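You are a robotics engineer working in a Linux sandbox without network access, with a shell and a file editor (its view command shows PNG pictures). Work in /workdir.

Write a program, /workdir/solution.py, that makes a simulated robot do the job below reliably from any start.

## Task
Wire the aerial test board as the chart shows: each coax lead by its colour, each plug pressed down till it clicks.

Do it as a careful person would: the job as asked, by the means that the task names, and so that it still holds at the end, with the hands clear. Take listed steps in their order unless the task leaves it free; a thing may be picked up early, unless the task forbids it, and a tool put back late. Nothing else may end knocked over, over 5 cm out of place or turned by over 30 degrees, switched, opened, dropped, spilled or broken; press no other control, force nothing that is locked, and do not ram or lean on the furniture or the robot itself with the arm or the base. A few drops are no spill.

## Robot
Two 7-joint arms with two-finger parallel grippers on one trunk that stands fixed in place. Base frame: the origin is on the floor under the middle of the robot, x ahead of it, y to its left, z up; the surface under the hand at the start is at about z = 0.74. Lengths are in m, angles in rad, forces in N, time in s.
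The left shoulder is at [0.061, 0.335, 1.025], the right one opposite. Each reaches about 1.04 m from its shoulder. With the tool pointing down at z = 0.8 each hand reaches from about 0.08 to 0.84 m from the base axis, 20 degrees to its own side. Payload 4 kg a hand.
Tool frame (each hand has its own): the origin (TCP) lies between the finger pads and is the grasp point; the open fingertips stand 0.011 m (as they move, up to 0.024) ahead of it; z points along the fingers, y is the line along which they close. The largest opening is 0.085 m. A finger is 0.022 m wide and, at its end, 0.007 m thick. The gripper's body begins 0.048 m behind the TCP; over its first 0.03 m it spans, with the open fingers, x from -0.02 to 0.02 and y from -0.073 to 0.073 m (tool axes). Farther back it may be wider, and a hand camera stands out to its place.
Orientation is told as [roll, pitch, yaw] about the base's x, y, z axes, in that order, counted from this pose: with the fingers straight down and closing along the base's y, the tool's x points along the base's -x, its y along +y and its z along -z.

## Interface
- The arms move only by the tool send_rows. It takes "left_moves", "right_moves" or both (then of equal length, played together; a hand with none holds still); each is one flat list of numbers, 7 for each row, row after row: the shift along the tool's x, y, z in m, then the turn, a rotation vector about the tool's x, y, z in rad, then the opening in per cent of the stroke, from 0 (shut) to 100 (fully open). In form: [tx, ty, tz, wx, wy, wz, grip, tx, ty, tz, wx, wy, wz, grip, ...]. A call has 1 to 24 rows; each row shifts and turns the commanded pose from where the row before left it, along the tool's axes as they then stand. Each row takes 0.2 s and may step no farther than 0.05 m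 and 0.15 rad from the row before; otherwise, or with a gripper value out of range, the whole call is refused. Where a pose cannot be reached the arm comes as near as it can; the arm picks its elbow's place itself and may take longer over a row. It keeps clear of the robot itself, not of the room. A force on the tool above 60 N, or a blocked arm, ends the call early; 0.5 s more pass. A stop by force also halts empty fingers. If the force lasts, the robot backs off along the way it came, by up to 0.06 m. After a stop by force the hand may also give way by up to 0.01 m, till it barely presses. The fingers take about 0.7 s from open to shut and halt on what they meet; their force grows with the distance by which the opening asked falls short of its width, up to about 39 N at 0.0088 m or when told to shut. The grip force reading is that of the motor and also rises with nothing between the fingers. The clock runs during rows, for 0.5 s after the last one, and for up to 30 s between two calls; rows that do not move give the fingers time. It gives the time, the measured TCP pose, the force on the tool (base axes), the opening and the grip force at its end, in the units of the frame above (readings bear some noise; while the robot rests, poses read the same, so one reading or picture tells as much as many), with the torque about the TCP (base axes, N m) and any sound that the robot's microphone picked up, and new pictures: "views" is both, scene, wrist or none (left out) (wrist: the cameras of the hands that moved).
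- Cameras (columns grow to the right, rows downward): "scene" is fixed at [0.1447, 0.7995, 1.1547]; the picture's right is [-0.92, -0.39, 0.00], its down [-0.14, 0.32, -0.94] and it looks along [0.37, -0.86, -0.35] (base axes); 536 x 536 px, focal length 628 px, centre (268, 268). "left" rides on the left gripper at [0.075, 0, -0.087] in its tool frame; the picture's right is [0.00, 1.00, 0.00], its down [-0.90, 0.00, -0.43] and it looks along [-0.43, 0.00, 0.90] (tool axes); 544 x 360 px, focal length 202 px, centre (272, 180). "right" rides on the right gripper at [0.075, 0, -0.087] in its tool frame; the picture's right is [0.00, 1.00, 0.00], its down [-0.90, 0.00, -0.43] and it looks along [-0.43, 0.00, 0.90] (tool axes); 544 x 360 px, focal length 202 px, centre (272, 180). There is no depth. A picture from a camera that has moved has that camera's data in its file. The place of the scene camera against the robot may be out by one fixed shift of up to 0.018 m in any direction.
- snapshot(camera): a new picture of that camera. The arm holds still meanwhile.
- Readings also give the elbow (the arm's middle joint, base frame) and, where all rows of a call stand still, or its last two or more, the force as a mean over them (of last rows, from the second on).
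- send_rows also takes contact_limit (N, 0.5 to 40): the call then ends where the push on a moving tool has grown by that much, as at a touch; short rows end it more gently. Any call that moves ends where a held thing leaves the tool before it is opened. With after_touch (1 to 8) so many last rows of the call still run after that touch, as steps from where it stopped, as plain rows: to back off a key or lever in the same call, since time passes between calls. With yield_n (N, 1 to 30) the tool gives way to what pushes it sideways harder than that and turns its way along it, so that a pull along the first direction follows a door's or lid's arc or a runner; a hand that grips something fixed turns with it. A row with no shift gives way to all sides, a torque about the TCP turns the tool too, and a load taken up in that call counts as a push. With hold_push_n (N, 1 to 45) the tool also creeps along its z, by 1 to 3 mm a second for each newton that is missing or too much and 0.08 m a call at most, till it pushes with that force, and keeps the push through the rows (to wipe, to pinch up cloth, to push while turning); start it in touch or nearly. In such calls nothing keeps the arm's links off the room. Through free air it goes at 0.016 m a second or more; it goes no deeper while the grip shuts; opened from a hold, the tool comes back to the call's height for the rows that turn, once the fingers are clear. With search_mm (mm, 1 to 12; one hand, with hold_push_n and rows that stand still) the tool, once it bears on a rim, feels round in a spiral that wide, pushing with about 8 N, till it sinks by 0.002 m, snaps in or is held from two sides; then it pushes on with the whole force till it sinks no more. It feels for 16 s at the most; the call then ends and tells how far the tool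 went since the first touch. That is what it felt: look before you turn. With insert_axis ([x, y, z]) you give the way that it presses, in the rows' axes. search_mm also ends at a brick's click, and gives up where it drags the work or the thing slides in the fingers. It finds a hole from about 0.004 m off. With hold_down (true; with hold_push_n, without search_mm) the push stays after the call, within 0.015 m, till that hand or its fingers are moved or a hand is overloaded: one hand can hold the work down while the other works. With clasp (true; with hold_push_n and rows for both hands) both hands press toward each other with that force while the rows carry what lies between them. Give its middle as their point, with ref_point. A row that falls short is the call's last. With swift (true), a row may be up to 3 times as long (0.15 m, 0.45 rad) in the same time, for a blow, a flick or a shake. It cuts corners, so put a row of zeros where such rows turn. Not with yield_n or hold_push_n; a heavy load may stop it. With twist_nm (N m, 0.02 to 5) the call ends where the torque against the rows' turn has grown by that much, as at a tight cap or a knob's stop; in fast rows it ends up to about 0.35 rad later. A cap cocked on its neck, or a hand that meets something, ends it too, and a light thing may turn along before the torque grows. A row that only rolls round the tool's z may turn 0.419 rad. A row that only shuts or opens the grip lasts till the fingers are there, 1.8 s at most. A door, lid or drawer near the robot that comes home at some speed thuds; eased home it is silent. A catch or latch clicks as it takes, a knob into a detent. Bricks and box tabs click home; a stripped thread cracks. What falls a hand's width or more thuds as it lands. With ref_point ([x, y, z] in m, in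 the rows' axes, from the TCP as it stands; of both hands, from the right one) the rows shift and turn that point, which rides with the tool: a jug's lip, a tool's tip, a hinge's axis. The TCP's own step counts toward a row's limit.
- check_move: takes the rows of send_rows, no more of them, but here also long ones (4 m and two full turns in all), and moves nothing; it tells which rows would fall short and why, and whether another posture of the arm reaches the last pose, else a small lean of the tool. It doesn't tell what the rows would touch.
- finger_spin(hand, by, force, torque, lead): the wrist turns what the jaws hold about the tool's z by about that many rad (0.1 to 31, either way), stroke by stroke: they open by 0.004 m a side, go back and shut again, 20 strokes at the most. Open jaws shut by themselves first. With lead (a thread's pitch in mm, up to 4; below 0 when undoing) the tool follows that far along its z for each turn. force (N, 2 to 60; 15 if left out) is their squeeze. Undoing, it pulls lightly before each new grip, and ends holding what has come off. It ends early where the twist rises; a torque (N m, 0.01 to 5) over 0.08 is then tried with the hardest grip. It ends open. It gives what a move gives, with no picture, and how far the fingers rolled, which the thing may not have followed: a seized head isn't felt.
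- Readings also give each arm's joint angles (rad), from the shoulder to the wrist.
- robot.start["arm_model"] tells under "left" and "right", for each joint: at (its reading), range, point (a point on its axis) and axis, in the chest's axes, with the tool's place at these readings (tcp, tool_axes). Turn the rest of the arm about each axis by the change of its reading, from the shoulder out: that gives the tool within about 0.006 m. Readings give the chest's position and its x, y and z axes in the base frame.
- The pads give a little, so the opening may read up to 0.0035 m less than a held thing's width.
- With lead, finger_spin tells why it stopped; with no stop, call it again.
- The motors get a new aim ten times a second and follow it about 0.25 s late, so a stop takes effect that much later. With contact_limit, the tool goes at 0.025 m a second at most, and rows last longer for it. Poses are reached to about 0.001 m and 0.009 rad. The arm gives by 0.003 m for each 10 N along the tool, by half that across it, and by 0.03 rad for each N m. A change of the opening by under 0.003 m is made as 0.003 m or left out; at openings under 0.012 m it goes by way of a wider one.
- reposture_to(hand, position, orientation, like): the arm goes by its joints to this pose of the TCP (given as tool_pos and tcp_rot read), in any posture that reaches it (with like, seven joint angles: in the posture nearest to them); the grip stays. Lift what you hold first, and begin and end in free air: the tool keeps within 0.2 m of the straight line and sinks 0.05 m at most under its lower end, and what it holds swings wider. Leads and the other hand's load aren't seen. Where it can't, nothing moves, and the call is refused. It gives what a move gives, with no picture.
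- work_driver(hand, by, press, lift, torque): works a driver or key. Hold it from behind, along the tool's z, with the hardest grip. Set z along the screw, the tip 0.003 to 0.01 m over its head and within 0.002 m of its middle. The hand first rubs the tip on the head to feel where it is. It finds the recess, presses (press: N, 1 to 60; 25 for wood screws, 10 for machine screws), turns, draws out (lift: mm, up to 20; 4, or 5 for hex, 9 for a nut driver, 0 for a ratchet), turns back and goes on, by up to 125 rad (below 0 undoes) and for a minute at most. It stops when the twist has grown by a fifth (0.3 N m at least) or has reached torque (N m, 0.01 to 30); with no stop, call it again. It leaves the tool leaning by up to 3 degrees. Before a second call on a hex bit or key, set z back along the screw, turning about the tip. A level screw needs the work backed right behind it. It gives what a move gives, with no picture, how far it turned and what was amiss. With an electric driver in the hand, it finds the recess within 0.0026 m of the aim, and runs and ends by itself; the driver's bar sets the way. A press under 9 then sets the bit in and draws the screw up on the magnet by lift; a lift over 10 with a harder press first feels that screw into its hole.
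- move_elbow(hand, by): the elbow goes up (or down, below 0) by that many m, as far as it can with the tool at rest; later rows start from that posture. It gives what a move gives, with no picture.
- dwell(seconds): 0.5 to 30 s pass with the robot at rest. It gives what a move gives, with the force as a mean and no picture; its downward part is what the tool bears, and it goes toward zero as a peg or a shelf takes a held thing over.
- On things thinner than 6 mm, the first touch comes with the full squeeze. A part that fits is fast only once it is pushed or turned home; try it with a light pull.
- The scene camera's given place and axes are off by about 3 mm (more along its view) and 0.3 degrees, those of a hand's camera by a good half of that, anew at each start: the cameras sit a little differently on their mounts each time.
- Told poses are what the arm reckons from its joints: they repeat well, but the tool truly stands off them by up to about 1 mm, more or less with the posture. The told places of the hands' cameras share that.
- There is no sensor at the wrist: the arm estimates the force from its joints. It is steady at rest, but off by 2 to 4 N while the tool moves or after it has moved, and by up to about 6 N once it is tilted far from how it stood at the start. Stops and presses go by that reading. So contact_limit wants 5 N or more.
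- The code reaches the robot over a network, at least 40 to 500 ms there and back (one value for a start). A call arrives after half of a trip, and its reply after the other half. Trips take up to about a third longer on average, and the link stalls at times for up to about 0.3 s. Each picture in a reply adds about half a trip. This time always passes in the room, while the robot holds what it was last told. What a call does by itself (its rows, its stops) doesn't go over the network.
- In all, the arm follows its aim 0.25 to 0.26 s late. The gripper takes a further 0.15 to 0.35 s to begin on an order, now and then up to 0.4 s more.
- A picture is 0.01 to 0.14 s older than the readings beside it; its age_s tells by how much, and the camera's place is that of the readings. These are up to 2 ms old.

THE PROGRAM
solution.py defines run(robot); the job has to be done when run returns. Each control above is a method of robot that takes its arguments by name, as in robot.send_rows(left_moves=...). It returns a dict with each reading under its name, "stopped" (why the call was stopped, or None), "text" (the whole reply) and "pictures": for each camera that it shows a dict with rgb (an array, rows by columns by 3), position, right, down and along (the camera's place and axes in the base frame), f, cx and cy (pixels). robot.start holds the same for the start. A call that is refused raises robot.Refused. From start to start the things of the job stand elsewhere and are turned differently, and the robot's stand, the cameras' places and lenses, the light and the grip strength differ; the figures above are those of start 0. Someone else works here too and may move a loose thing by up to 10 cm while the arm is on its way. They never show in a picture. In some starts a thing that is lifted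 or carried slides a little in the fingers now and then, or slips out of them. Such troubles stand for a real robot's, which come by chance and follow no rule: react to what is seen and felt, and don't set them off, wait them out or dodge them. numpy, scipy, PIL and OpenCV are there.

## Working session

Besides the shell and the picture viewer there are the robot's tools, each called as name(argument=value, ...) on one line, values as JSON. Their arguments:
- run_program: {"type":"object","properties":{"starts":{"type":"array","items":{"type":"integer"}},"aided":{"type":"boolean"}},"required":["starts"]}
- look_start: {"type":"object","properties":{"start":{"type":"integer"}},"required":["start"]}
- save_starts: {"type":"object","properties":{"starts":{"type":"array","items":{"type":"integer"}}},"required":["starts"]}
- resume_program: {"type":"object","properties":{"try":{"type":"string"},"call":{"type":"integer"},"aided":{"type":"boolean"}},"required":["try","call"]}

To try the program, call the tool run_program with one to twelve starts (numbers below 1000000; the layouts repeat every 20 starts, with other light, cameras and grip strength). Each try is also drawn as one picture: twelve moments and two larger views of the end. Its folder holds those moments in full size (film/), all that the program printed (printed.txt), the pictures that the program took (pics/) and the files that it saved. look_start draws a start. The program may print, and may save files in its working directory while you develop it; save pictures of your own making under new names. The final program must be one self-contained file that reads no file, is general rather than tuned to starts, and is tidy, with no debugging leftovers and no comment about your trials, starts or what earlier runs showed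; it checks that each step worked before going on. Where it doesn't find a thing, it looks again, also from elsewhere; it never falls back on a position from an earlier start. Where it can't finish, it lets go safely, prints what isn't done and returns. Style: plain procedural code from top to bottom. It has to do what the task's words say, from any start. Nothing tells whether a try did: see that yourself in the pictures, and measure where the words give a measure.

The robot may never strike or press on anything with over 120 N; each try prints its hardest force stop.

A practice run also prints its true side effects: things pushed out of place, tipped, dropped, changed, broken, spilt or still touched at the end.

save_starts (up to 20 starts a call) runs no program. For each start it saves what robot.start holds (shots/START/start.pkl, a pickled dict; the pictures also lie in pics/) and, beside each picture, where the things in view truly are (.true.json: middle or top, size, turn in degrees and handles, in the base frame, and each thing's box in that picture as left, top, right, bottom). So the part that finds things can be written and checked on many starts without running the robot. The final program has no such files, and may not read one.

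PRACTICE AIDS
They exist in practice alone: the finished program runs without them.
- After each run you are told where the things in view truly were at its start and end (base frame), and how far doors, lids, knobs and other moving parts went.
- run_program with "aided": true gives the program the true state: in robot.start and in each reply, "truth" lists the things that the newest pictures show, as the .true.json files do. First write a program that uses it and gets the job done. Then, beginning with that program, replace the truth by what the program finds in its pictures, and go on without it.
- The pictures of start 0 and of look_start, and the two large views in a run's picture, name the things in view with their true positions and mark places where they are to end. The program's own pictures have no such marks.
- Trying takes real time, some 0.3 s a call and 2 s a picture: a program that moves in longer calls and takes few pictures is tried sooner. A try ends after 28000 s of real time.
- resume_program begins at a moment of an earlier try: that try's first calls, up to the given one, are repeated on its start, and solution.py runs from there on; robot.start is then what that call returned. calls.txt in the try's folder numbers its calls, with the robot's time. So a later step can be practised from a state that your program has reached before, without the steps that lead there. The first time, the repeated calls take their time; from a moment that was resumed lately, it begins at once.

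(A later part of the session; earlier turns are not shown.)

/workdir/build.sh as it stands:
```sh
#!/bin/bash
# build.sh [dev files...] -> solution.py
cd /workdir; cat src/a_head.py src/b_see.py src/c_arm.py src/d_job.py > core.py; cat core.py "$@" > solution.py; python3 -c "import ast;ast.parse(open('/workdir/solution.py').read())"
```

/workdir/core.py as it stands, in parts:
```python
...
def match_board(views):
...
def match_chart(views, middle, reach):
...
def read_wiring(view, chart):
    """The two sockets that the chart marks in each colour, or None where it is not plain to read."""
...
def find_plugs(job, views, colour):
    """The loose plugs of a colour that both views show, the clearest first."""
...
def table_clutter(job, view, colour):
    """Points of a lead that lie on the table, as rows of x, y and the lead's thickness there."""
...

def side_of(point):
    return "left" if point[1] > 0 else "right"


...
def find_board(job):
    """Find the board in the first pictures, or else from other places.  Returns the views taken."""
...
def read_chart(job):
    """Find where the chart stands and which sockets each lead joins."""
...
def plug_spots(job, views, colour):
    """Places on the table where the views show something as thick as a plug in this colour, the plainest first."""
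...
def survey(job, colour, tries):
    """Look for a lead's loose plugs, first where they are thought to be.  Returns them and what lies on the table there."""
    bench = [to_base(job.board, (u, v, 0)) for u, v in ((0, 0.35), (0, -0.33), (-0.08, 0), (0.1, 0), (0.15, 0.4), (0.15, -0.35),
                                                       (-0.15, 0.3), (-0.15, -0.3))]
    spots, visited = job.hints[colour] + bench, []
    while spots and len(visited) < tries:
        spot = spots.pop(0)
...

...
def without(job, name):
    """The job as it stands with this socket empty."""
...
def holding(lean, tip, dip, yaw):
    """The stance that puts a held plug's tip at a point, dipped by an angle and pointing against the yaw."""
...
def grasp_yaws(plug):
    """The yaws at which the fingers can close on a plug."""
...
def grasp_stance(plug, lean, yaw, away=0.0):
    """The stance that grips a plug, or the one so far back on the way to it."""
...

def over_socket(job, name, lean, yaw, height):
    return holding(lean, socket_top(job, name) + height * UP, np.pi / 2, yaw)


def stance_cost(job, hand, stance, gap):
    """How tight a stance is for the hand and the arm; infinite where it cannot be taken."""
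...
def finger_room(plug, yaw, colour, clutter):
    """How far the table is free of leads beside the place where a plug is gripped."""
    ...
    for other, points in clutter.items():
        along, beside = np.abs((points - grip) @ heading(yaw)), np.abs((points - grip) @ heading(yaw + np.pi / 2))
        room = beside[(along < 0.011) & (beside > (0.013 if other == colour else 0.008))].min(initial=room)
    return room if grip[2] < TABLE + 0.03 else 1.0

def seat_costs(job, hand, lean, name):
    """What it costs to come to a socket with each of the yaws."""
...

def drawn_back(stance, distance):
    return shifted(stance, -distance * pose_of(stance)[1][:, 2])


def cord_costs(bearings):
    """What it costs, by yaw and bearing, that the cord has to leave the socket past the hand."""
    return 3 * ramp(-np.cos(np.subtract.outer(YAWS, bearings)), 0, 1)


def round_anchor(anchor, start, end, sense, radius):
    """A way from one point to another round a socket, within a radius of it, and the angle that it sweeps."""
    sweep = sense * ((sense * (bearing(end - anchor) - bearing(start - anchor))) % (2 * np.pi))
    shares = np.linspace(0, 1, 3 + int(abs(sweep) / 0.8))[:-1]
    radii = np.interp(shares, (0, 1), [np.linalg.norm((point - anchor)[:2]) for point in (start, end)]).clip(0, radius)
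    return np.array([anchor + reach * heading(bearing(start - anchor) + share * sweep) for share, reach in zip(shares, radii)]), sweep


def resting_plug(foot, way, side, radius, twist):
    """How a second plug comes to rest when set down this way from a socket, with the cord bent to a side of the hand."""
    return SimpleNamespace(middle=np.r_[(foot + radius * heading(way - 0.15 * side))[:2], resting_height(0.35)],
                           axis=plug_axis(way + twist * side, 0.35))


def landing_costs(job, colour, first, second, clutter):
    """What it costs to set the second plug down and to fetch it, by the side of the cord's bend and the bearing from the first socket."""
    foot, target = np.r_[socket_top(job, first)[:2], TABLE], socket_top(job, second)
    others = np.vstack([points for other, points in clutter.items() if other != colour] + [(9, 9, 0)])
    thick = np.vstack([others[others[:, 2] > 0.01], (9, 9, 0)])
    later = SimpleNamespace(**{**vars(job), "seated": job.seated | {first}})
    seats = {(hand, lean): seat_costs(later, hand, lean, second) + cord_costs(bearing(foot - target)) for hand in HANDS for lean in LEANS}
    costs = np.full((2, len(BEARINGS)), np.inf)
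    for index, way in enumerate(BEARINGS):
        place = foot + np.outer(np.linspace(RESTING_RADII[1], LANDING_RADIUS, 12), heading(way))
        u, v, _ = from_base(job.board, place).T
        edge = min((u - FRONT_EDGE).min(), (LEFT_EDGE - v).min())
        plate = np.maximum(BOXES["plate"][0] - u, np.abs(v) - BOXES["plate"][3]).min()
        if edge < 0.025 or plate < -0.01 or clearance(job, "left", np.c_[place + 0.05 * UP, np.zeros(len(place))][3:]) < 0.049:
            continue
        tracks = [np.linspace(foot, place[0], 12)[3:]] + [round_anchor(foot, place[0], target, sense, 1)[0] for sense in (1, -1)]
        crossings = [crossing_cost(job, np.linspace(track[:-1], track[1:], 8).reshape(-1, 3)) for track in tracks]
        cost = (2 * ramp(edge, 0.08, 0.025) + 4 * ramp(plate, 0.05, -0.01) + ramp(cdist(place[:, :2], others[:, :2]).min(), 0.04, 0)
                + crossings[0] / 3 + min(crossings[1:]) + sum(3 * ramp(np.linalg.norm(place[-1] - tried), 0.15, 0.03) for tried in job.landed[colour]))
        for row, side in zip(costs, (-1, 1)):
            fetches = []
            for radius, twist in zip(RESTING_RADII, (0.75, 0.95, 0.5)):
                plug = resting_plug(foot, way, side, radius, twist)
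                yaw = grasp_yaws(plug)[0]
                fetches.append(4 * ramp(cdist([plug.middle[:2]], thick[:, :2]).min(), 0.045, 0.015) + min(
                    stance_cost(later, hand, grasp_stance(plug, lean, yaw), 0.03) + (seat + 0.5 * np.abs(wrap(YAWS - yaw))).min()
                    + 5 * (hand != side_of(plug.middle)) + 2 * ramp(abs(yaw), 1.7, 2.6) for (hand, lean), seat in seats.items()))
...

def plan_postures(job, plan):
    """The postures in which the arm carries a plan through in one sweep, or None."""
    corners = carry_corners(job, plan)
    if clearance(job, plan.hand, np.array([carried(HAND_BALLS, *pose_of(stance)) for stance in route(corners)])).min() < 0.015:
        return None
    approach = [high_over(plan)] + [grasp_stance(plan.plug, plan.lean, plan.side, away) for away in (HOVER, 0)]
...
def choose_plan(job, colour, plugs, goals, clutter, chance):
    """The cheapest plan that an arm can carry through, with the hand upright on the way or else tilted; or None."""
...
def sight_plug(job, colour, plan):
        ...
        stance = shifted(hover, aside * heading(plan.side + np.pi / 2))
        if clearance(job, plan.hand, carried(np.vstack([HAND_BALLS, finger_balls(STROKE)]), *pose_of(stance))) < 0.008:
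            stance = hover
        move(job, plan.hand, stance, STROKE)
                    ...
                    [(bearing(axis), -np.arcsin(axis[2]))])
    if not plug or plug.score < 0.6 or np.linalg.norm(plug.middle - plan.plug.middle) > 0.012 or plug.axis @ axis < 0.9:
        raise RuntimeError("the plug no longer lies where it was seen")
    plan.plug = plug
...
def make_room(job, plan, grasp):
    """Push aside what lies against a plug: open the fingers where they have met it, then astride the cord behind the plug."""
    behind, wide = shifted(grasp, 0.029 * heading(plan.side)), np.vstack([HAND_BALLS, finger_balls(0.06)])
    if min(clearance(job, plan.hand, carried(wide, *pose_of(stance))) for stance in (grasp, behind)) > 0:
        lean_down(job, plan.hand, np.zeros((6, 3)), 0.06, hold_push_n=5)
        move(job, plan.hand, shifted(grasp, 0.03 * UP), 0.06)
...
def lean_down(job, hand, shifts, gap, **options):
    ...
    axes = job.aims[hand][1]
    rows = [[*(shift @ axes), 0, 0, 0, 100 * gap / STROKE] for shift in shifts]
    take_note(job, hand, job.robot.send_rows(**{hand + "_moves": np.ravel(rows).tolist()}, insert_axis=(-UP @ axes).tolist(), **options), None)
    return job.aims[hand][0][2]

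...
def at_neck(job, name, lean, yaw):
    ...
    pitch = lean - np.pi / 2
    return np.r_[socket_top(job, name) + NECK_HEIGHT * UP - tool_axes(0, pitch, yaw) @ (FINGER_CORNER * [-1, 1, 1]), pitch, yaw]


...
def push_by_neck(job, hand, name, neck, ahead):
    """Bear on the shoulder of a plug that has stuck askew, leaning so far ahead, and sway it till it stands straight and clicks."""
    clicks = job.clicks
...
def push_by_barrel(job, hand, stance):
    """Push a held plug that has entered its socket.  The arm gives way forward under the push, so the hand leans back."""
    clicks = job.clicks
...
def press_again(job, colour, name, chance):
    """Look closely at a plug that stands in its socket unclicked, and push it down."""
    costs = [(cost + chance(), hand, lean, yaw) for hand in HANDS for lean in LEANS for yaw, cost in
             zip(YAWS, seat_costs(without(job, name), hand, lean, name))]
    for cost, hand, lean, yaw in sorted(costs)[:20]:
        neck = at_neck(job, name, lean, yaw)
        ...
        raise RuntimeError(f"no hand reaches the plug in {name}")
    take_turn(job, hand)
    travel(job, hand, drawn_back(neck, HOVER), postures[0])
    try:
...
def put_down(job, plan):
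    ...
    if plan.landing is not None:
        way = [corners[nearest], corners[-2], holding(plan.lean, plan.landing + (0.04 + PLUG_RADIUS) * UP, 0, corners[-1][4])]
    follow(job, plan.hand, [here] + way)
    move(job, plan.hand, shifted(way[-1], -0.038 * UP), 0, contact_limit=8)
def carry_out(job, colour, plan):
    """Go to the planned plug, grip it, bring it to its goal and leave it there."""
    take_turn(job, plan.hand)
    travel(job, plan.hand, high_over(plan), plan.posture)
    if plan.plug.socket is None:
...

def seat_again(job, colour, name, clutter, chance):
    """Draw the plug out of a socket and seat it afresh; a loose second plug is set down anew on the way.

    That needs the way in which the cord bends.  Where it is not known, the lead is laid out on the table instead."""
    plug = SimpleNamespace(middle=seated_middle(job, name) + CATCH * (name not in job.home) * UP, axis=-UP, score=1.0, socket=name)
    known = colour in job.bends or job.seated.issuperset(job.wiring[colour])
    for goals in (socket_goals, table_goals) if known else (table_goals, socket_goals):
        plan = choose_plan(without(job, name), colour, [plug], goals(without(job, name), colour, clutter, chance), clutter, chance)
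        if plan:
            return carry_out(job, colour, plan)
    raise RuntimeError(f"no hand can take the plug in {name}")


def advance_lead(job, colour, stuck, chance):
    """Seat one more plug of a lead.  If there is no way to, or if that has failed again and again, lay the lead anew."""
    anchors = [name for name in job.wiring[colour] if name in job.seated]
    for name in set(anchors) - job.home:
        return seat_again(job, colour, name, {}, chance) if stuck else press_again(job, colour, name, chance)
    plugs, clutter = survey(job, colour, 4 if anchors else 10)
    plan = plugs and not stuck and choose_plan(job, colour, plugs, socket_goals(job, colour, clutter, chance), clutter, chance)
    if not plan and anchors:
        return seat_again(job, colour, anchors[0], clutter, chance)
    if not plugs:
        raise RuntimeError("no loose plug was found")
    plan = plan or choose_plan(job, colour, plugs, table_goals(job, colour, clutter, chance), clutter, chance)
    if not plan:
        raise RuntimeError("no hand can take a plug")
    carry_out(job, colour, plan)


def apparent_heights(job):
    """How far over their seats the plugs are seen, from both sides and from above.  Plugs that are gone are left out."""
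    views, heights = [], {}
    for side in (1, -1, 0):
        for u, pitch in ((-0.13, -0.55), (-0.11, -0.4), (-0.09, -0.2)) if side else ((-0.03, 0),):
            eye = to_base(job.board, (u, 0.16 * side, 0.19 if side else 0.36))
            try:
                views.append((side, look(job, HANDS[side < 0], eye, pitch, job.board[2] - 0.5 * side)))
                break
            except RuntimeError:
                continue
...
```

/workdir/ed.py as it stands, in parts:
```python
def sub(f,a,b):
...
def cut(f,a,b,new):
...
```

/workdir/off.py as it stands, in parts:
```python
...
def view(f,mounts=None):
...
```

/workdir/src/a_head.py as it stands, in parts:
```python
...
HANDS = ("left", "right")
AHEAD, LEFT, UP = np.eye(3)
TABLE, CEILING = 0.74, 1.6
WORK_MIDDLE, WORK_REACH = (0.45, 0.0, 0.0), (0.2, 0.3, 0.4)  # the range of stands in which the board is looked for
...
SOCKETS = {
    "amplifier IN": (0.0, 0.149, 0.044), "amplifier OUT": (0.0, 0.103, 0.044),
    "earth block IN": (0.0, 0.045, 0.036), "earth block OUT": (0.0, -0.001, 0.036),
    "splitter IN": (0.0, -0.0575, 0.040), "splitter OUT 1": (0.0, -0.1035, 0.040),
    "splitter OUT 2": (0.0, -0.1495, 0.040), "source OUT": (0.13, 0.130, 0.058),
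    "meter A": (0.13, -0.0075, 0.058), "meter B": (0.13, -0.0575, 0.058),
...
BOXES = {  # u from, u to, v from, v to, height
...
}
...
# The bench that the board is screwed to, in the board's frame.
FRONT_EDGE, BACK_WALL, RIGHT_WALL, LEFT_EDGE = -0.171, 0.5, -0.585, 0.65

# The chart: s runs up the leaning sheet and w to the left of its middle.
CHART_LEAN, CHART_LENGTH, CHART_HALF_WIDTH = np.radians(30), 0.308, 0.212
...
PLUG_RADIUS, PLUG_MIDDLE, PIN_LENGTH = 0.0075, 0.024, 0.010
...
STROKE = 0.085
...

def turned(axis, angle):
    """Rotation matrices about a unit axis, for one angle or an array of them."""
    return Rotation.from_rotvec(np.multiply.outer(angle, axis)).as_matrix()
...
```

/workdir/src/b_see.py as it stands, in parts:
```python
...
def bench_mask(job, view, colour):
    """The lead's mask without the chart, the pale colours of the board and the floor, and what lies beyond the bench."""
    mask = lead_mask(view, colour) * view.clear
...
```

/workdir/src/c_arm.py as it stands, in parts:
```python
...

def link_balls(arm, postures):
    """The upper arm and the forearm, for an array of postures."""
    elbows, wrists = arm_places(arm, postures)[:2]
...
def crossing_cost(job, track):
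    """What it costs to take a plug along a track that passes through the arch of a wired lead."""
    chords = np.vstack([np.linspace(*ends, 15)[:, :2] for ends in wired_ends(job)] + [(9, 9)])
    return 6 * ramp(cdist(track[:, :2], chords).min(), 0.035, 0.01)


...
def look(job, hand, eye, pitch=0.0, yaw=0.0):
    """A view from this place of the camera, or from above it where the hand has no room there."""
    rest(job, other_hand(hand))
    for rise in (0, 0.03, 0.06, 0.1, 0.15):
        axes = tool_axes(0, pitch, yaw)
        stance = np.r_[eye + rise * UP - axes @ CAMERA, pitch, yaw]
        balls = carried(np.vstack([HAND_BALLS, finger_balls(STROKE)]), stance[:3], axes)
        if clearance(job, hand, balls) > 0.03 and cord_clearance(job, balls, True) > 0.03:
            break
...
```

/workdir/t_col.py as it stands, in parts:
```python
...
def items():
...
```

```bash
cd /workdir && sed -n 286p src/b_see.py && cat > e_tidy2.py <<'E'
from ed import *
sub(B,'''    """The lead's mask without the chart, the pale colours of the board and the floor, and what lies beyond the bench."""''',
'''    """The lead's mask without the chart, the pale colours of board and floor, and what lies beyond the bench."""''')
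sub(D,'''def side_of(point):
''','''def side_of(point):
    """The hand on whose side a point lies."""
''')
sub(D,'''    """Look for a lead's loose plugs, first where they are thought to be.  Returns them and what lies on the table there."""
    bench = [to_base(job.board, (u, v, 0)) for u, v in ((0, 0.35), (0, -0.33), (-0.08, 0), (0.1, 0), (0.15, 0.4), (0.15, -0.35),
                                                       (-0.15, 0.3), (-0.15, -0.3))]
    spots, visited = job.hints[colour] + bench, []
''','''    """Look for a lead's loose plugs, first where they are thought to be, then all over the bench.

    Returns the plugs and, for each colour, the clutter that lies on the table around them."""
    spots, visited = job.hints[colour] + [to_base(job.board, (u, v, 0)) for u, v in BENCH_SPOTS], []
''')
sub(A,'''FRONT_EDGE, BACK_WALL, RIGHT_WALL, LEFT_EDGE = -0.171, 0.5, -0.585, 0.65
''','''FRONT_EDGE, BACK_WALL, RIGHT_WALL, LEFT_EDGE = -0.171, 0.5, -0.585, 0.65
BENCH_SPOTS = ((0, 0.35), (0, -0.33), (-0.08, 0), (0.1, 0), (0.15, 0.4), (0.15, -0.35), (-0.15, 0.3), (-0.15, -0.3))
''')
sub(D,'''def over_socket(job, name, lean, yaw, height):
''','''def over_socket(job, name, lean, yaw, height):
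    """The stance that holds a plug upright with its tip so high over a socket."""
''')
sub(D,'''        along, beside = np.abs((points - grip) @ heading(yaw)), np.abs((points - grip) @ heading(yaw + np.pi / 2))
''','''        along, beside, _ = np.abs((points - grip) @ turned(UP, yaw)).T
''')
cut(D,"def seat_costs(","def cord_costs(",'''def drawn_back(stance, distance):
    """A stance shifted back along the fingers."""
    return shifted(stance, -distance * pose_of(stance)[1][:, 2])


def seat_costs(job, hand, lean, name):
    """What it costs to come to a socket with each of the yaws."""
    seats = [over_socket(job, name, lean, yaw, -PIN_LENGTH - 0.002) for yaw in YAWS]
    return np.array([stance_cost(job, hand, seat, 0.03) + stance_cost(job, hand, drawn_back(seat, 0.06), 0.03) / 2
                     for seat in seats])


''')
cut(D,"def round_anchor(","def plan_postures(",'''def round_anchor(anchor, start, end, sense, radius):
    """A way from one point to another round a socket, within a radius of it, and the angle that it sweeps."""
    first = bearing(start - anchor)
    sweep = sense * ((sense * (bearing(end - anchor) - first)) % (2 * np.pi))
    shares = np.linspace(0, 1, 3 + int(abs(sweep) / 0.8))[:-1]
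    radii = np.interp(shares, (0, 1), [np.linalg.norm((point - anchor)[:2]) for point in (start, end)]).clip(0, radius)
    return np.array([anchor + reach * heading(first + share * sweep) for share, reach in zip(shares, radii)]), sweep


def distance_to(places, points):
    """The least distance on the table between some places and some points."""
    return cdist(np.atleast_2d(places)[:, :2], points[:, :2]).min(initial=1.0)


def other_clutter(clutter, colour):
    """The points of all the other leads."""
    return np.vstack([np.zeros((0, 3))] + [points for other, points in clutter.items() if other != colour])


def landing_place_cost(job, colour, foot, target, way, others):
    """How poor the table is, this way from a first socket's foot, as a place for the plug that goes to the target."""
    place = foot + np.outer(np.linspace(RESTS[1][0], LANDING_RADIUS, 12), heading(way))
    u, v, _ = from_base(job.board, place).T
    edge = min((u - FRONT_EDGE).min(), (LEFT_EDGE - v).min())
    plate = np.maximum(BOXES["plate"][0] - u, np.abs(v) - BOXES["plate"][3]).min()
    room = clearance(job, "left", np.c_[place + 0.05 * UP, np.zeros(len(place))][3:])
    if edge < 0.025 or plate < -0.01 or room < 0.049:
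        return np.inf
    tracks = [np.linspace(foot, place[0], 12)[3:]]
    tracks += [round_anchor(foot, place[0], target, sense, 1)[0] for sense in (1, -1)]
    out, *back = [crossing_cost(job, np.linspace(track[:-1], track[1:], 8).reshape(-1, 3)) for track in tracks]
    tried = sum(ramp(np.linalg.norm(place[-1] - landing), 0.15, 0.03) for landing in job.landed[colour])
    return (2 * ramp(edge, 0.08, 0.025) + 4 * ramp(plate, 0.05, -0.01) + ramp(distance_to(place, others), 0.04, 0)
            + out / 3 + min(back) + 3 * tried)


def resting_plugs(foot, way, side):
    """How a second plug may come to rest this way from a socket, with the cord bent to a side of the hand."""
    return [SimpleNamespace(middle=np.r_[(foot + radius * heading(way - 0.15 * side))[:2], resting_height(0.35)],
                            axis=plug_axis(way + twist * side, 0.35)) for radius, twist in RESTS]


def fetch_cost(job, plug, seats, others):
    """What it costs at the least to fetch a plug to a socket, given the seat's costs for each hand and lean."""
    yaw = grasp_yaws(plug)[0]
    ways = [stance_cost(job, hand, grasp_stance(plug, lean, yaw), 0.03) + (seat + 0.5 * np.abs(wrap(YAWS - yaw))).min()
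            + 5 * (hand != side_of(plug.middle)) for (hand, lean), seat in seats.items()]
    crowding = ramp(distance_to(plug.middle, others[others[:, 2] > 0.01]), 0.045, 0.015)
    return min(20, min(ways) + 4 * crowding + 2 * ramp(abs(yaw), 1.7, 2.6))


def landing_costs(job, colour, first, second, clutter):
    """What it costs to set the second plug down and to fetch it, by the side of the cord's bend and the bearing."""
    foot, target = np.r_[socket_top(job, first)[:2], TABLE], socket_top(job, second)
    others, later = other_clutter(clutter, colour), SimpleNamespace(**{**vars(job), "seated": job.seated | {first}})
    seats = {(hand, lean): seat_costs(later, hand, lean, second) + cord_costs(bearing(foot - target))
             for hand, lean in product(HANDS, LEANS)}
    costs = np.array([[landing_place_cost(job, colour, foot, target, way, others) for way in BEARINGS]] * 2)
    for row, column in np.argwhere(np.isfinite(costs)):
        plugs = resting_plugs(foot, BEARINGS[column], (-1, 1)[row])
        costs[row, column] += np.mean([fetch_cost(later, plug, seats, others) for plug in plugs])
    return costs


def carry_corners(job, plan):
    """The way of a held plug from just over where it lay to just over its goal.

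    A first plug goes up till the second hangs, and sets that down.  A second plug goes round the first."""
    lifted, goal = shifted(grasp_stance(plan.plug, plan.lean, plan.side), 0.04 * UP), plan.goal
    if plan.landing is not None:
        raised = np.r_[plan.plug.middle[:2], TABLE + HANG_HEIGHT + 0.07, plan.tilt, plan.side]
        hang = HANG_AHEAD * heading(goal[4]) + HANG_ASIDE * heading(goal[4] + plan.bend) - HANG_HEIGHT * UP
        hanging = np.r_[plan.landing - hang, plan.tilt, goal[4]]
        low = np.r_[plan.landing + 0.11 * heading(bearing(goal[:3] - plan.landing)) + 0.15 * UP, plan.tilt, goal[4]]
        return [lifted, raised, shifted(hanging, 0.07 * UP), shifted(hanging, -0.03 * UP), low,
                shifted(goal, 0.05 * UP)]
    before, radius = shifted(drawn_back(goal, 0.05), 0.025 * UP), 0.12 if plan.tilt else 0.09
    points = round_anchor(socket_top(job, plan.anchor), plan.start, before[:3], plan.sense, radius)[0]
    yaws = np.linspace(plan.side, goal[4], len(points) + 1)
    around = [np.r_[point[:2], TABLE + 0.16, plan.tilt, yaw] for point, yaw in zip(points, yaws)]
    return [lifted, *around, before, shifted(goal, 0.03 * UP)]


def socket_goals(job, colour, clutter, chance):
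    """The ways to end a carry on a socket's rim: each a hand, its lean and its stance, with a cost.

    For a first plug there is also a cost for each of the bearings at which the second may be set down."""
    goals = []
    for socket, other in (job.wiring[colour], job.wiring[colour][::-1]):
        if socket in job.seated:
            continue
        if other in job.seated:
            cords, landings = cord_costs(bearing(socket_top(job, other) - socket_top(job, socket))), [None] * len(YAWS)
        else:
            places = landing_costs(job, colour, socket, other, clutter) + [chance() for _ in BEARINGS]
            cords, landings = 0, cord_costs(BEARINGS)[:, None] + places
        for hand, lean in product(HANDS, LEANS):
            goals += [dict(cost=cost, hand=hand, lean=lean, goal=over_socket(job, socket, lean, yaw, 0), socket=socket,
                           anchor=other, landing=None, landings=row)
                      for yaw, cost, row in zip(YAWS, seat_costs(job, hand, lean, socket) + cords, landings)]
    return [goal for goal in goals if np.isfinite(goal["cost"])]


def table_goals(job, colour, clutter, chance):
    """The ways to end a carry on the table, at places where a plug is easy to take."""
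    waiting = [spot for other in HUES if other != colour and unwired(job, other) for spot in job.hints[other][:1]]
    others = np.vstack([other_clutter(clutter, colour)] + waiting)
    side = np.sign(sum(SOCKETS[name][1] for name in job.wiring[colour]) + 0.1)
    goals = []
    for u, v in product((-0.09, -0.04, 0.01), (0.29, 0.37, 0.45, -0.29, -0.37, -0.45)):
        tip = to_base(job.board, (u, v, PLUG_RADIUS))
        cost = stance_cost(job, side_of(tip), holding(LEANS[0], tip, 0, 0), 0.03) + (v * side < 0) + chance()
        cost += 2 * ramp(distance_to(tip + np.outer((0.03, 0.12), AHEAD), others), 0.08, 0.02)
        goals += [dict(cost=cost + abs(lean - SLIGHT_LEANS[1]), hand=hand, lean=lean, goal=holding(lean, tip, 0, 0),
                       socket=None, anchor=None, landing=np.r_[(tip + 0.17 * AHEAD)[:2], TABLE], landings=None)
                  for hand, lean in product(HANDS, np.r_[LEANS, SLIGHT_LEANS])]
    return [goal for goal in goals if np.isfinite(goal["cost"])]


def cord_bend(job, colour, plug, plugs, yaw, clutter):
    """The way, counted from the hand's yaw, in which the hairpin bend of the cord will lead from the upright plug."""
    if plug.socket:
        return job.bends.get(colour, yaw + np.pi / 2) - yaw
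    points = np.array([other.middle for other in plugs]) if len(plugs) > 1 else clutter[colour]
    along, beside, _ = ((points - plug.middle) @ turned(UP, yaw)).T
    near = (np.abs(beside) > 0.012) & (np.hypot(along - 0.04, beside) < 0.14)
    return np.copysign(np.pi / 2, np.sign(beside[near]).sum())


def grasp_options(job, colour, plugs, clutter, hand, lean):
    """The ways for a hand to take one of the plugs: each a plug, the hand's yaw and its opening, with a cost."""
    options = []
    for plug in plugs:
        for yaw in grasp_yaws(plug):
            room = finger_room(plug, yaw, colour, clutter)
            gap = np.clip(2 * (room - 0.009), 0.023, 0.032)
            at, over = (stance_cost(job, hand, grasp_stance(plug, lean, yaw, away), gap) for away in (0, HOVER))
            cost = (at + over / 2 + 4 * ramp(room, 0.024, 0.014) + 4 * ramp(room, 0.014, 0.01) + 5 * (1 - plug.score)
                    + 2 * abs(plug.axis[2]) + 5 * abs(plug.axis @ heading(yaw + np.pi / 2)))
            if np.isfinite(cost):
                bend = cord_bend(job, colour, plug, plugs, yaw, clutter)
                options.append(dict(cost=cost, plug=plug, start=plug.middle, side=yaw, gap=gap, bend=bend))
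    return options


def first_plan(job, plan):
    """Finish the plan for a first plug.  The second only stays where it is set down if the cord bends that way."""
    plan.goal = np.r_[plan.goal[:4], plan.side + wrap(plan.goal[4] - plan.side)]
    if plan.landings is not None:
        side = np.copysign(1, np.sin(plan.bend))
        against = np.abs(wrap(BEARINGS - plan.goal[4] - plan.bend + 0.45 * side))
        costs = plan.landings[int(side > 0)] + 10 * ramp(against, 0.15, 1.6)
        foot = np.r_[socket_top(job, plan.socket)[:2], TABLE]
        plan.landing = foot + LANDING_RADIUS * heading(BEARINGS[costs.argmin()])
        plan.cost += costs.min()


def second_plan(job, plan):
    """Finish the plan for a second plug.  The hand turns so that the cord never has to pass behind it."""
    anchor, target = socket_top(job, plan.anchor), socket_top(job, plan.socket)
    before = drawn_back(plan.goal, 0.05)[:3]
    sweep = round_anchor(anchor, plan.start, before, plan.sense, 1)[1]
    sweep += wrap(bearing(target - anchor) - bearing(before - anchor))
    swivel = wrap(bearing(anchor - target) - plan.goal[4]) - wrap(bearing(anchor - plan.start) - plan.side)
    plan.goal = np.r_[plan.goal[:4], plan.side + sweep - swivel]
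    stances = route(carry_corners(job, plan)[:-1])
    pressed = -cord_clearance(job, hand_balls(stances[::2]))
    plan.cost += 0.15 * abs(sweep + swivel) + crossing_cost(job, stances) + 60 * pressed.clip(0).mean()


def all_plans(job, colour, plugs, goals, clutter, chance):
    """Every pair of a grasp and a goal, the cheapest first."""
    ways = {(goal["hand"], goal["lean"]) for goal in goals}
    grasps = {way: grasp_options(job, colour, plugs, clutter, *way) for way in ways}
    plans = []
    for goal in goals:
        anchored = goal["anchor"] in job.seated
        for grasp, sense in product(grasps[goal["hand"], goal["lean"]], (1, -1) if anchored else (0,)):
            plan = SimpleNamespace(**{**grasp, **goal, "cost": grasp["cost"] + goal["cost"]}, sense=sense, tilt=0)
            if anchored:
                second_plan(job, plan)
            else:
                first_plan(job, plan)
            plan.cost += 0.5 * abs(plan.goal[4] - plan.side) + chance()
            plans.append(plan)
    return sorted((plan for plan in plans if np.isfinite(plan.cost)), key=lambda plan: plan.cost)


def high_over(plan):
    """The stance from which the hand comes down on its plug, clear of the cords."""
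    return shifted(grasp_stance(plan.plug, plan.lean, plan.side, HOVER), 0.08 * UP)


''')
sub(C,'''def link_balls(arm, postures):
''','''def hand_balls(stances, gap=None):
    """The hand at each of the stances, with its pads if their gap is given."""
    balls = HAND_BALLS if gap is None else np.vstack([HAND_BALLS, finger_balls(gap)])
    return np.array([carried(balls, *pose_of(stance)) for stance in stances])


def link_balls(arm, postures):
''')
sub(C,'''        axes = tool_axes(0, pitch, yaw)
        stance = np.r_[eye + rise * UP - axes @ CAMERA, pitch, yaw]
        balls = carried(np.vstack([HAND_BALLS, finger_balls(STROKE)]), stance[:3], axes)
''','''        stance = np.r_[eye + rise * UP - tool_axes(0, pitch, yaw) @ CAMERA, pitch, yaw]
        balls = hand_balls([stance], STROKE)[0]
''')
sub(D,'''    if clearance(job, plan.hand, np.array([carried(HAND_BALLS, *pose_of(stance)) for stance in route(corners)])).min() < 0.015:
''','''    if clearance(job, plan.hand, hand_balls(route(corners))).min() < 0.015:
''')
sub(D,'''        if clearance(job, plan.hand, carried(np.vstack([HAND_BALLS, finger_balls(STROKE)]), *pose_of(stance))) < 0.008:
''','''        if clearance(job, plan.hand, hand_balls([stance], STROKE)).min() < 0.008:
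''')
sub(D,'''    if not plug or plug.score < 0.6 or np.linalg.norm(plug.middle - plan.plug.middle) > 0.012 or plug.axis @ axis < 0.9:
''','''    if not plug or plug.score < 0.6 or np.linalg.norm(plug.middle - plan.start) > 0.012 or plug.axis @ axis < 0.9:
''')
sub(D,'''    """Push aside what lies against a plug: open the fingers where they have met it, then astride the cord behind the plug."""
    behind, wide = shifted(grasp, 0.029 * heading(plan.side)), np.vstack([HAND_BALLS, finger_balls(0.06)])
    if min(clearance(job, plan.hand, carried(wide, *pose_of(stance))) for stance in (grasp, behind)) > 0:
''','''    """Push aside what lies against a plug: open the fingers where they have met it, then astride the plug's cord."""
    behind = shifted(grasp, 0.029 * heading(plan.side))
    if clearance(job, plan.hand, hand_balls([grasp, behind], 0.06)).min() > 0:
''')
sub(D,'''    rows = [[*(shift @ axes), 0, 0, 0, 100 * gap / STROKE] for shift in shifts]
    take_note(job, hand, job.robot.send_rows(**{hand + "_moves": np.ravel(rows).tolist()}, insert_axis=(-UP @ axes).tolist(), **options), None)
''','''    rows = [np.r_[shift @ axes, 0, 0, 0] for shift in shifts]
    send(job, hand, rows, gap, None, insert_axis=(-UP @ axes).tolist(), **options)
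''')
sub(D,'''    return np.r_[socket_top(job, name) + NECK_HEIGHT * UP - tool_axes(0, pitch, yaw) @ (FINGER_CORNER * [-1, 1, 1]), pitch, yaw]
''','''    edge = tool_axes(0, pitch, yaw) @ (FINGER_CORNER * [-1, 1, 1])
    return np.r_[socket_top(job, name) + NECK_HEIGHT * UP - edge, pitch, yaw]
''')
sub(D,'''    """Bear on the shoulder of a plug that has stuck askew, leaning so far ahead, and sway it till it stands straight and clicks."""''',
'''    """Bear on the shoulder of a plug that leans so far ahead in its socket, and sway it till it clicks."""''')
sub(D,'''    """Push a held plug that has entered its socket.  The arm gives way forward under the push, so the hand leans back."""''',
'''    """Push a held plug that has entered its socket.  The arm gives way forward under load, so the hand aims back."""''')
sub(D,'''    costs = [(cost + chance(), hand, lean, yaw) for hand in HANDS for lean in LEANS for yaw, cost in
             zip(YAWS, seat_costs(without(job, name), hand, lean, name))]
''','''    costs = [(cost + chance(), hand, lean, yaw) for hand, lean in product(HANDS, LEANS)
             for yaw, cost in zip(YAWS, seat_costs(without(job, name), hand, lean, name))]
''')
sub(D,'''    take_turn(job, hand)
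''','''    rest(job, other_hand(hand))
''')
sub(D,'''    take_turn(job, plan.hand)
''','''    rest(job, other_hand(plan.hand))
''')
sub(D,'''        way = [corners[nearest], corners[-2], holding(plan.lean, plan.landing + (0.04 + PLUG_RADIUS) * UP, 0, corners[-1][4])]
''','''        over = holding(plan.lean, plan.landing + (0.04 + PLUG_RADIUS) * UP, 0, corners[-1][4])
        way = [corners[nearest], corners[-2], over]
''')
cut(D,"def seat_again(",None,'''def seat_again(job, colour, name, clutter, chance):
    """Draw the plug out of a socket and seat it afresh; a loose second plug is set down anew on the way.

    That needs the way in which the cord bends.  Where it is not known, the lead is laid out on the table instead."""
    middle = seated_middle(job, name) + (0 if name in job.home else CATCH) * UP
    plug, emptied = SimpleNamespace(middle=middle, axis=-UP, score=1.0, socket=name), without(job, name)
    known = colour in job.bends or job.seated.issuperset(job.wiring[colour])
    for goals in (socket_goals, table_goals) if known else (table_goals, socket_goals):
        plan = choose_plan(emptied, colour, [plug], goals(emptied, colour, clutter, chance), clutter, chance)
        if plan:
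            return carry_out(job, colour, plan)
    raise RuntimeError(f"no hand can take the plug in {name}")


# ---------------------------------------------------------------- the job

def advance_lead(job, colour, stuck, chance):
    """Seat one more plug of a lead.  If there is no way to, or if the job is stuck on it, lay the lead anew."""
    anchors = [name for name in job.wiring[colour] if name in job.seated]
    unclicked = [name for name in anchors if name not in job.home]
    if unclicked and stuck:
        return seat_again(job, colour, unclicked[0], {}, chance)
    if unclicked:
        return press_again(job, colour, unclicked[0], chance)
    plugs, clutter = survey(job, colour, 4 if anchors else 10)
    plan = None
    if plugs and not stuck:
        plan = choose_plan(job, colour, plugs, socket_goals(job, colour, clutter, chance), clutter, chance)
    if not plan and anchors:
        return seat_again(job, colour, anchors[0], clutter, chance)
    if not plugs:
        raise RuntimeError("no loose plug was found")
    plan = plan or choose_plan(job, colour, plugs, table_goals(job, colour, clutter, chance), clutter, chance)
    if not plan:
        raise RuntimeError("no hand can take a plug")
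    return carry_out(job, colour, plan)


def board_views(job):
    """Views of the sockets from the left, from the right and from above, as (side, view) with 0 for above."""
    views = []
    for side in (1, -1, 0):
        for u, pitch in ((-0.13, -0.55), (-0.11, -0.4), (-0.09, -0.2)) if side else ((-0.03, 0),):
            eye = to_base(job.board, (u, 0.16 * side, 0.19 if side else 0.36))
            try:
                views.append((side, look(job, HANDS[side < 0], eye, pitch, job.board[2] - 0.5 * side)))
                break
            except RuntimeError:
                continue
    return views


def apparent_heights(job):
    """How far over their seats the plugs are seen.  Those whose sockets show empty are left out."""
    views, heights = board_views(job), {}
    for colour, ends in job.wiring.items():
        for name in job.seated.intersection(ends):
            fits = [(side, *plug_shift(view, colour, seated_middle(job, name), -UP)) for side, view in views]
            empty = any(socket_pixel(view, socket_top(job, name)) is not None for _, view in views)
            if not empty or any(score > 0.45 for _, _, score in fits):
                heights[name] = np.mean([-shift for side, shift, score in fits if side and score > 0.6] or CATCH / 2)
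    return heights


def take_stock(job):
    """Each click is a plug gone home and each pop one come out.  After a pop, look which plug it was."""
    if len(job.home) > job.clicks - job.pops:
        heights = apparent_heights(job)
        job.seated, job.home = set(heights), job.home.intersection(heights)
        while len(job.home) > max(0, job.clicks - job.pops):
            job.doubted.append(max(job.home, key=lambda name: heights[name] - CATCH * job.doubted.count(name)))
            job.home.remove(job.doubted[-1])
    if len(job.seated) == job.clicks - job.pops:
        job.home = set(job.seated)


def unwired(job, colour):
    """The sockets of a lead in which no plug has clicked home."""
    return [name for name in job.wiring[colour] if name not in job.home]


def wire_lead(job, colour, dice):
    """Seat both plugs of a lead.  Chance adds to the costs of later attempts, so that these take other ways."""
    failures = 0
    for attempt in range(9):
        take_stock(job)
        if not unwired(job, colour):
            return
        try:
            advance_lead(job, colour, failures % 3 == 2, lambda: 0.7 * max(0, attempt - 1) * dice.random())
            failures = 0
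        except (RuntimeError, ValueError) as trouble:
            print(f"{colour} lead: {trouble}")
            failures += 1


def lead_order(job):
    """From right to left, first the leads to the back row, then those that arch over them along the front row."""
    places = {colour: np.array([SOCKETS[name] for name in ends]) for colour, ends in job.wiring.items()}
    return sorted(places, key=lambda colour: (-places[colour][:, 0].max(), places[colour][:, 1].min()))


def clear_hands(job):
    """Bring both hands up and away from the board."""
    for hand in HANDS:
        try:
            rest(job, hand)
        except RuntimeError as trouble:
            print(trouble)


def wire_board(job):
    """Go through the leads, and again for as long as one is left over."""
    dice = np.random.default_rng(0)
    for _ in range(4):
        for colour in lead_order(job):
            wire_lead(job, colour, dice)
        clear_hands(job)
        take_stock(job)
        if len(job.home) == len(SOCKETS):
            return


def new_job(robot):
    """What is known before the first look."""
    job = SimpleNamespace(
        robot=robot, reply=robot.start, arms={hand: arm_model(robot.start, hand) for hand in HANDS},
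        mounts={hand: np.zeros(6) for hand in HANDS},  # each camera's mounting error
        board=np.array(WORK_MIDDLE), chart=np.add(WORK_MIDDLE, (0.2, 0, 0)),  # to keep clear of, till they are found
        wiring={},  # for each colour, its two sockets
        hints={},  # for each colour, where its loose plugs are thought to be
        bends={},  # for each colour, the way in which the cord bends from its first plug
        landed={colour: [] for colour in HUES},  # where its second plug has been set down so far
        seated=set(), home=set(),  # the sockets in which a plug stands, and those in which it has clicked
        doubted=[],  # the sockets that have been blamed for a pop
        clicks=0, pops=0)
    job.aims = {hand: measured_pose(job, hand) for hand in HANDS}
    job.idle = {hand: arm_balls(job.arms[hand], joints(job, hand)[None])[0] for hand in HANDS}
    return job


def run(robot):
    job = new_job(robot)
    try:
        views = find_board(job)
        read_chart(job)
        job.hints = {colour: plug_spots(job, views, colour) for colour in HUES}
        wire_board(job)
    except (RuntimeError, ValueError) as trouble:
        print(f"stopped: {trouble}")
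    clear_hands(job)
    missing = [f"{colour} to {name}" for colour in job.wiring for name in unwired(job, colour)]
    if missing or not job.wiring:
        print("not done:", ", ".join(missing) or "no lead is wired")
    else:
        print("done: all leads are wired as the chart shows, and every plug has clicked")
''')
sub(C,'''    chords = np.vstack([np.linspace(*ends, 15)[:, :2] for ends in wired_ends(job)] + [(9, 9)])
    return 6 * ramp(cdist(track[:, :2], chords).min(), 0.035, 0.01)
''','''    chords = np.vstack([np.zeros((0, 3))] + [np.linspace(*ends, 15) for ends in wired_ends(job)])
    return 6 * ramp(distance_to(track, chords), 0.035, 0.01)
''')
sub(D,'''def distance_to(places, points):
    """The least distance on the table between some places and some points."""
    return cdist(np.atleast_2d(places)[:, :2], points[:, :2]).min(initial=1.0)


''','')
sub(A,'''def turned(axis, angle):
''','''def distance_to(places, points):
    """The least distance, seen from above, between some places and some points."""
    return cdist(np.atleast_2d(places)[:, :2], points[:, :2]).min(initial=1.0)


def turned(axis, angle):
''')
E
python3 e_tidy2.py && ./build.sh && awk 'length>120{print FILENAME":"FNR": "length}' src/*.py; cat t_y.py | head -30
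```

```text
    """The lead's mask without the chart, the pale colours of the board and the floor, and what lies beyond the bench."""
from core import *
import core,pickle,re,sys
from ds import *
import ds
np.set_printoptions(precision=3,suppress=True,linewidth=170)
def views_of(run,calls):
    P=pics('runs/'+run);out=[]
    L=open(f'runs/{run}/log.txt').read()
    for c in calls:
        m=re.search(rf'#{c}\].*snap (\w+) pic (\d+)',L);out.append((m[1],P[int(m[2])-1]))
    return out
def state(run,n):
    f=f'runs/{run}/state_{n}.pkl'
    if not os.path.exists(f): print('no state',f,file=sys.stderr);f=sorted(glob.glob(f'runs/{run}/state_*.pkl'),key=lambda f:abs(int(f.split('_')[-1][:-4])-n))[0]
    return SimpleNamespace(**pickle.load(open(f,'rb'))[0])
if __name__=='__main__':
    job=state('023_start1',157)
    for calls in ((183,185),(187,189)):
        V=[view(f,job.mounts) for h,f in views_of('023_start1',calls)]
        for v in V:
            for p in ([0.354,0.335,0.749],[0.355,0.292,0.749]):
                c,r=np.rint(project(v,np.array(p))).astype(int);s=np.s_[r-4:r+5,c-4:c+5]
                print(c,r,[np.percentile(x[s],[10,50,90]).round(2) for x in (v.hue,v.saturation,v.brightness,bench_mask(job,v,'yellow'))])
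        print([(p.middle,p.score) for p in find_plugs(job,V,'yellow')])
        cv2.imwrite('v/m%d.png'%calls[0],np.hstack([bench_mask(job,v,'yellow') for v in V])*255)
```

```bash
cd /workdir && cat > t_eq.py <<'E'
from t_y import *
import core as N, core_042 as O, time
n=0
for run in ('042_start137','042_start127'):
    T=open(f'runs/{run}/log.txt').read()
    for blk in re.split(r'(?=\[ *[\d.]+ #\d+\] === SEAT)',T)[1:][::3]:
        if 'AGAIN' in blk or 'REPRESS' in blk or 'PLAN' not in blk: continue
        k=int(re.match(r'\[ *[\d.]+ #(\d+)',blk)[1]);job=state(run,k);c=re.search(r'SEAT (\w+)',blk)[1]
        calls=re.findall(r'#(\d+)\] +snap',blk.split('PLAN')[0])[-2:];V=[view(f,job.mounts) for h,f in views_of(run,calls)];out=[]
        for M in (O,N):
            t=time.time();P=M.find_plugs(job,V,c);CL={o:M.table_clutter(job,V[1],o) for o in HUES};o=[p.middle.round(5).tolist() for p in P]
            for G in (M.socket_goals,M.table_goals):
                L=M.all_plans(job,c,P,G(job,c,CL,lambda:0),CL,lambda:0);o.append((len(L),round(sum(p.cost for p in L),4)))
            p=M.choose_plan(job,c,P,M.socket_goals(job,c,CL,lambda:0),CL,lambda:0);o.append(p and (round(p.cost,5),p.goal.round(4).tolist(),p.posture.round(3).tolist()))
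            o.append(M.plug_shift(V[0],c,P[0].middle,P[0].axis));out.append(o)
        print(run,k,c,out[0]==out[1],'%.1f'%(time.time()-t),'' if out[0]==out[1] else out,flush=True)
job=state('042_start137',56);T=open('runs/042_start137/log.txt').read()
calls=re.findall(r'#(\d+)\] +snap',T.split('=== SEAT')[0]);V=[view(f,job.mounts) for h,f in views_of('042_start137',calls)]
for M in (O,N):
    ch=M.match_chart(V[-1:],(*to_base(job.board,(.25,0,0))[:2],0),(.12,.25,.4));print(M.match_board(V[:1]),ch,M.read_wiring(V[-1],ch[0]))
E
timeout 570 python3 t_eq.py
```

```text
042_start137 23 purple True 6.1 
042_start137 139 blue True 5.2 
042_start137 254 yellow True 2.4 
042_start137 349 red True 3.1 
042_start137 971 red True 2.0 
042_start137 1277 yellow True 2.9 
042_start137 1360 yellow True 8.1 
042_start127 24 purple True 4.9 
042_start127 120 blue True 1.4 
042_start127 295 yellow True 7.9 
042_start127 397 red True 3.1 
(array([ 0.419, -0.085, -0.01 ]), np.float64(0.9127029518848022)) (array([ 0.68 , -0.085,  0.16 ]), np.float64(0.8824787477042674)) {'red': ['amplifier OUT', 'splitter IN'], 'yellow': ['earth block IN', 'source OUT'], 'green': ['amplifier IN', 'earth block OUT'], 'blue': ['meter A', 'splitter OUT 1'], 'purple': ['meter B', 'splitter OUT 2']}
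(array([ 0.419, -0.085, -0.01 ]), np.float64(0.9127029518848022)) (array([ 0.68 , -0.085,  0.16 ]), np.float64(0.8824787477042674)) {'red': ['amplifier OUT', 'splitter IN'], 'yellow': ['earth block IN', 'source OUT'], 'green': ['amplifier IN', 'earth block OUT'], 'blue': ['meter A', 'splitter OUT 1'], 'purple': ['meter B', 'splitter OUT 2']}
```

```bash
cd /workdir && ./build.sh && cp -r src src_043 && cp solution.py solution_043.py && grep -c "truth\|DEV\|open(" solution.py; wc solution.py
```

```text
0
 1675 10679 83519 solution.py
```

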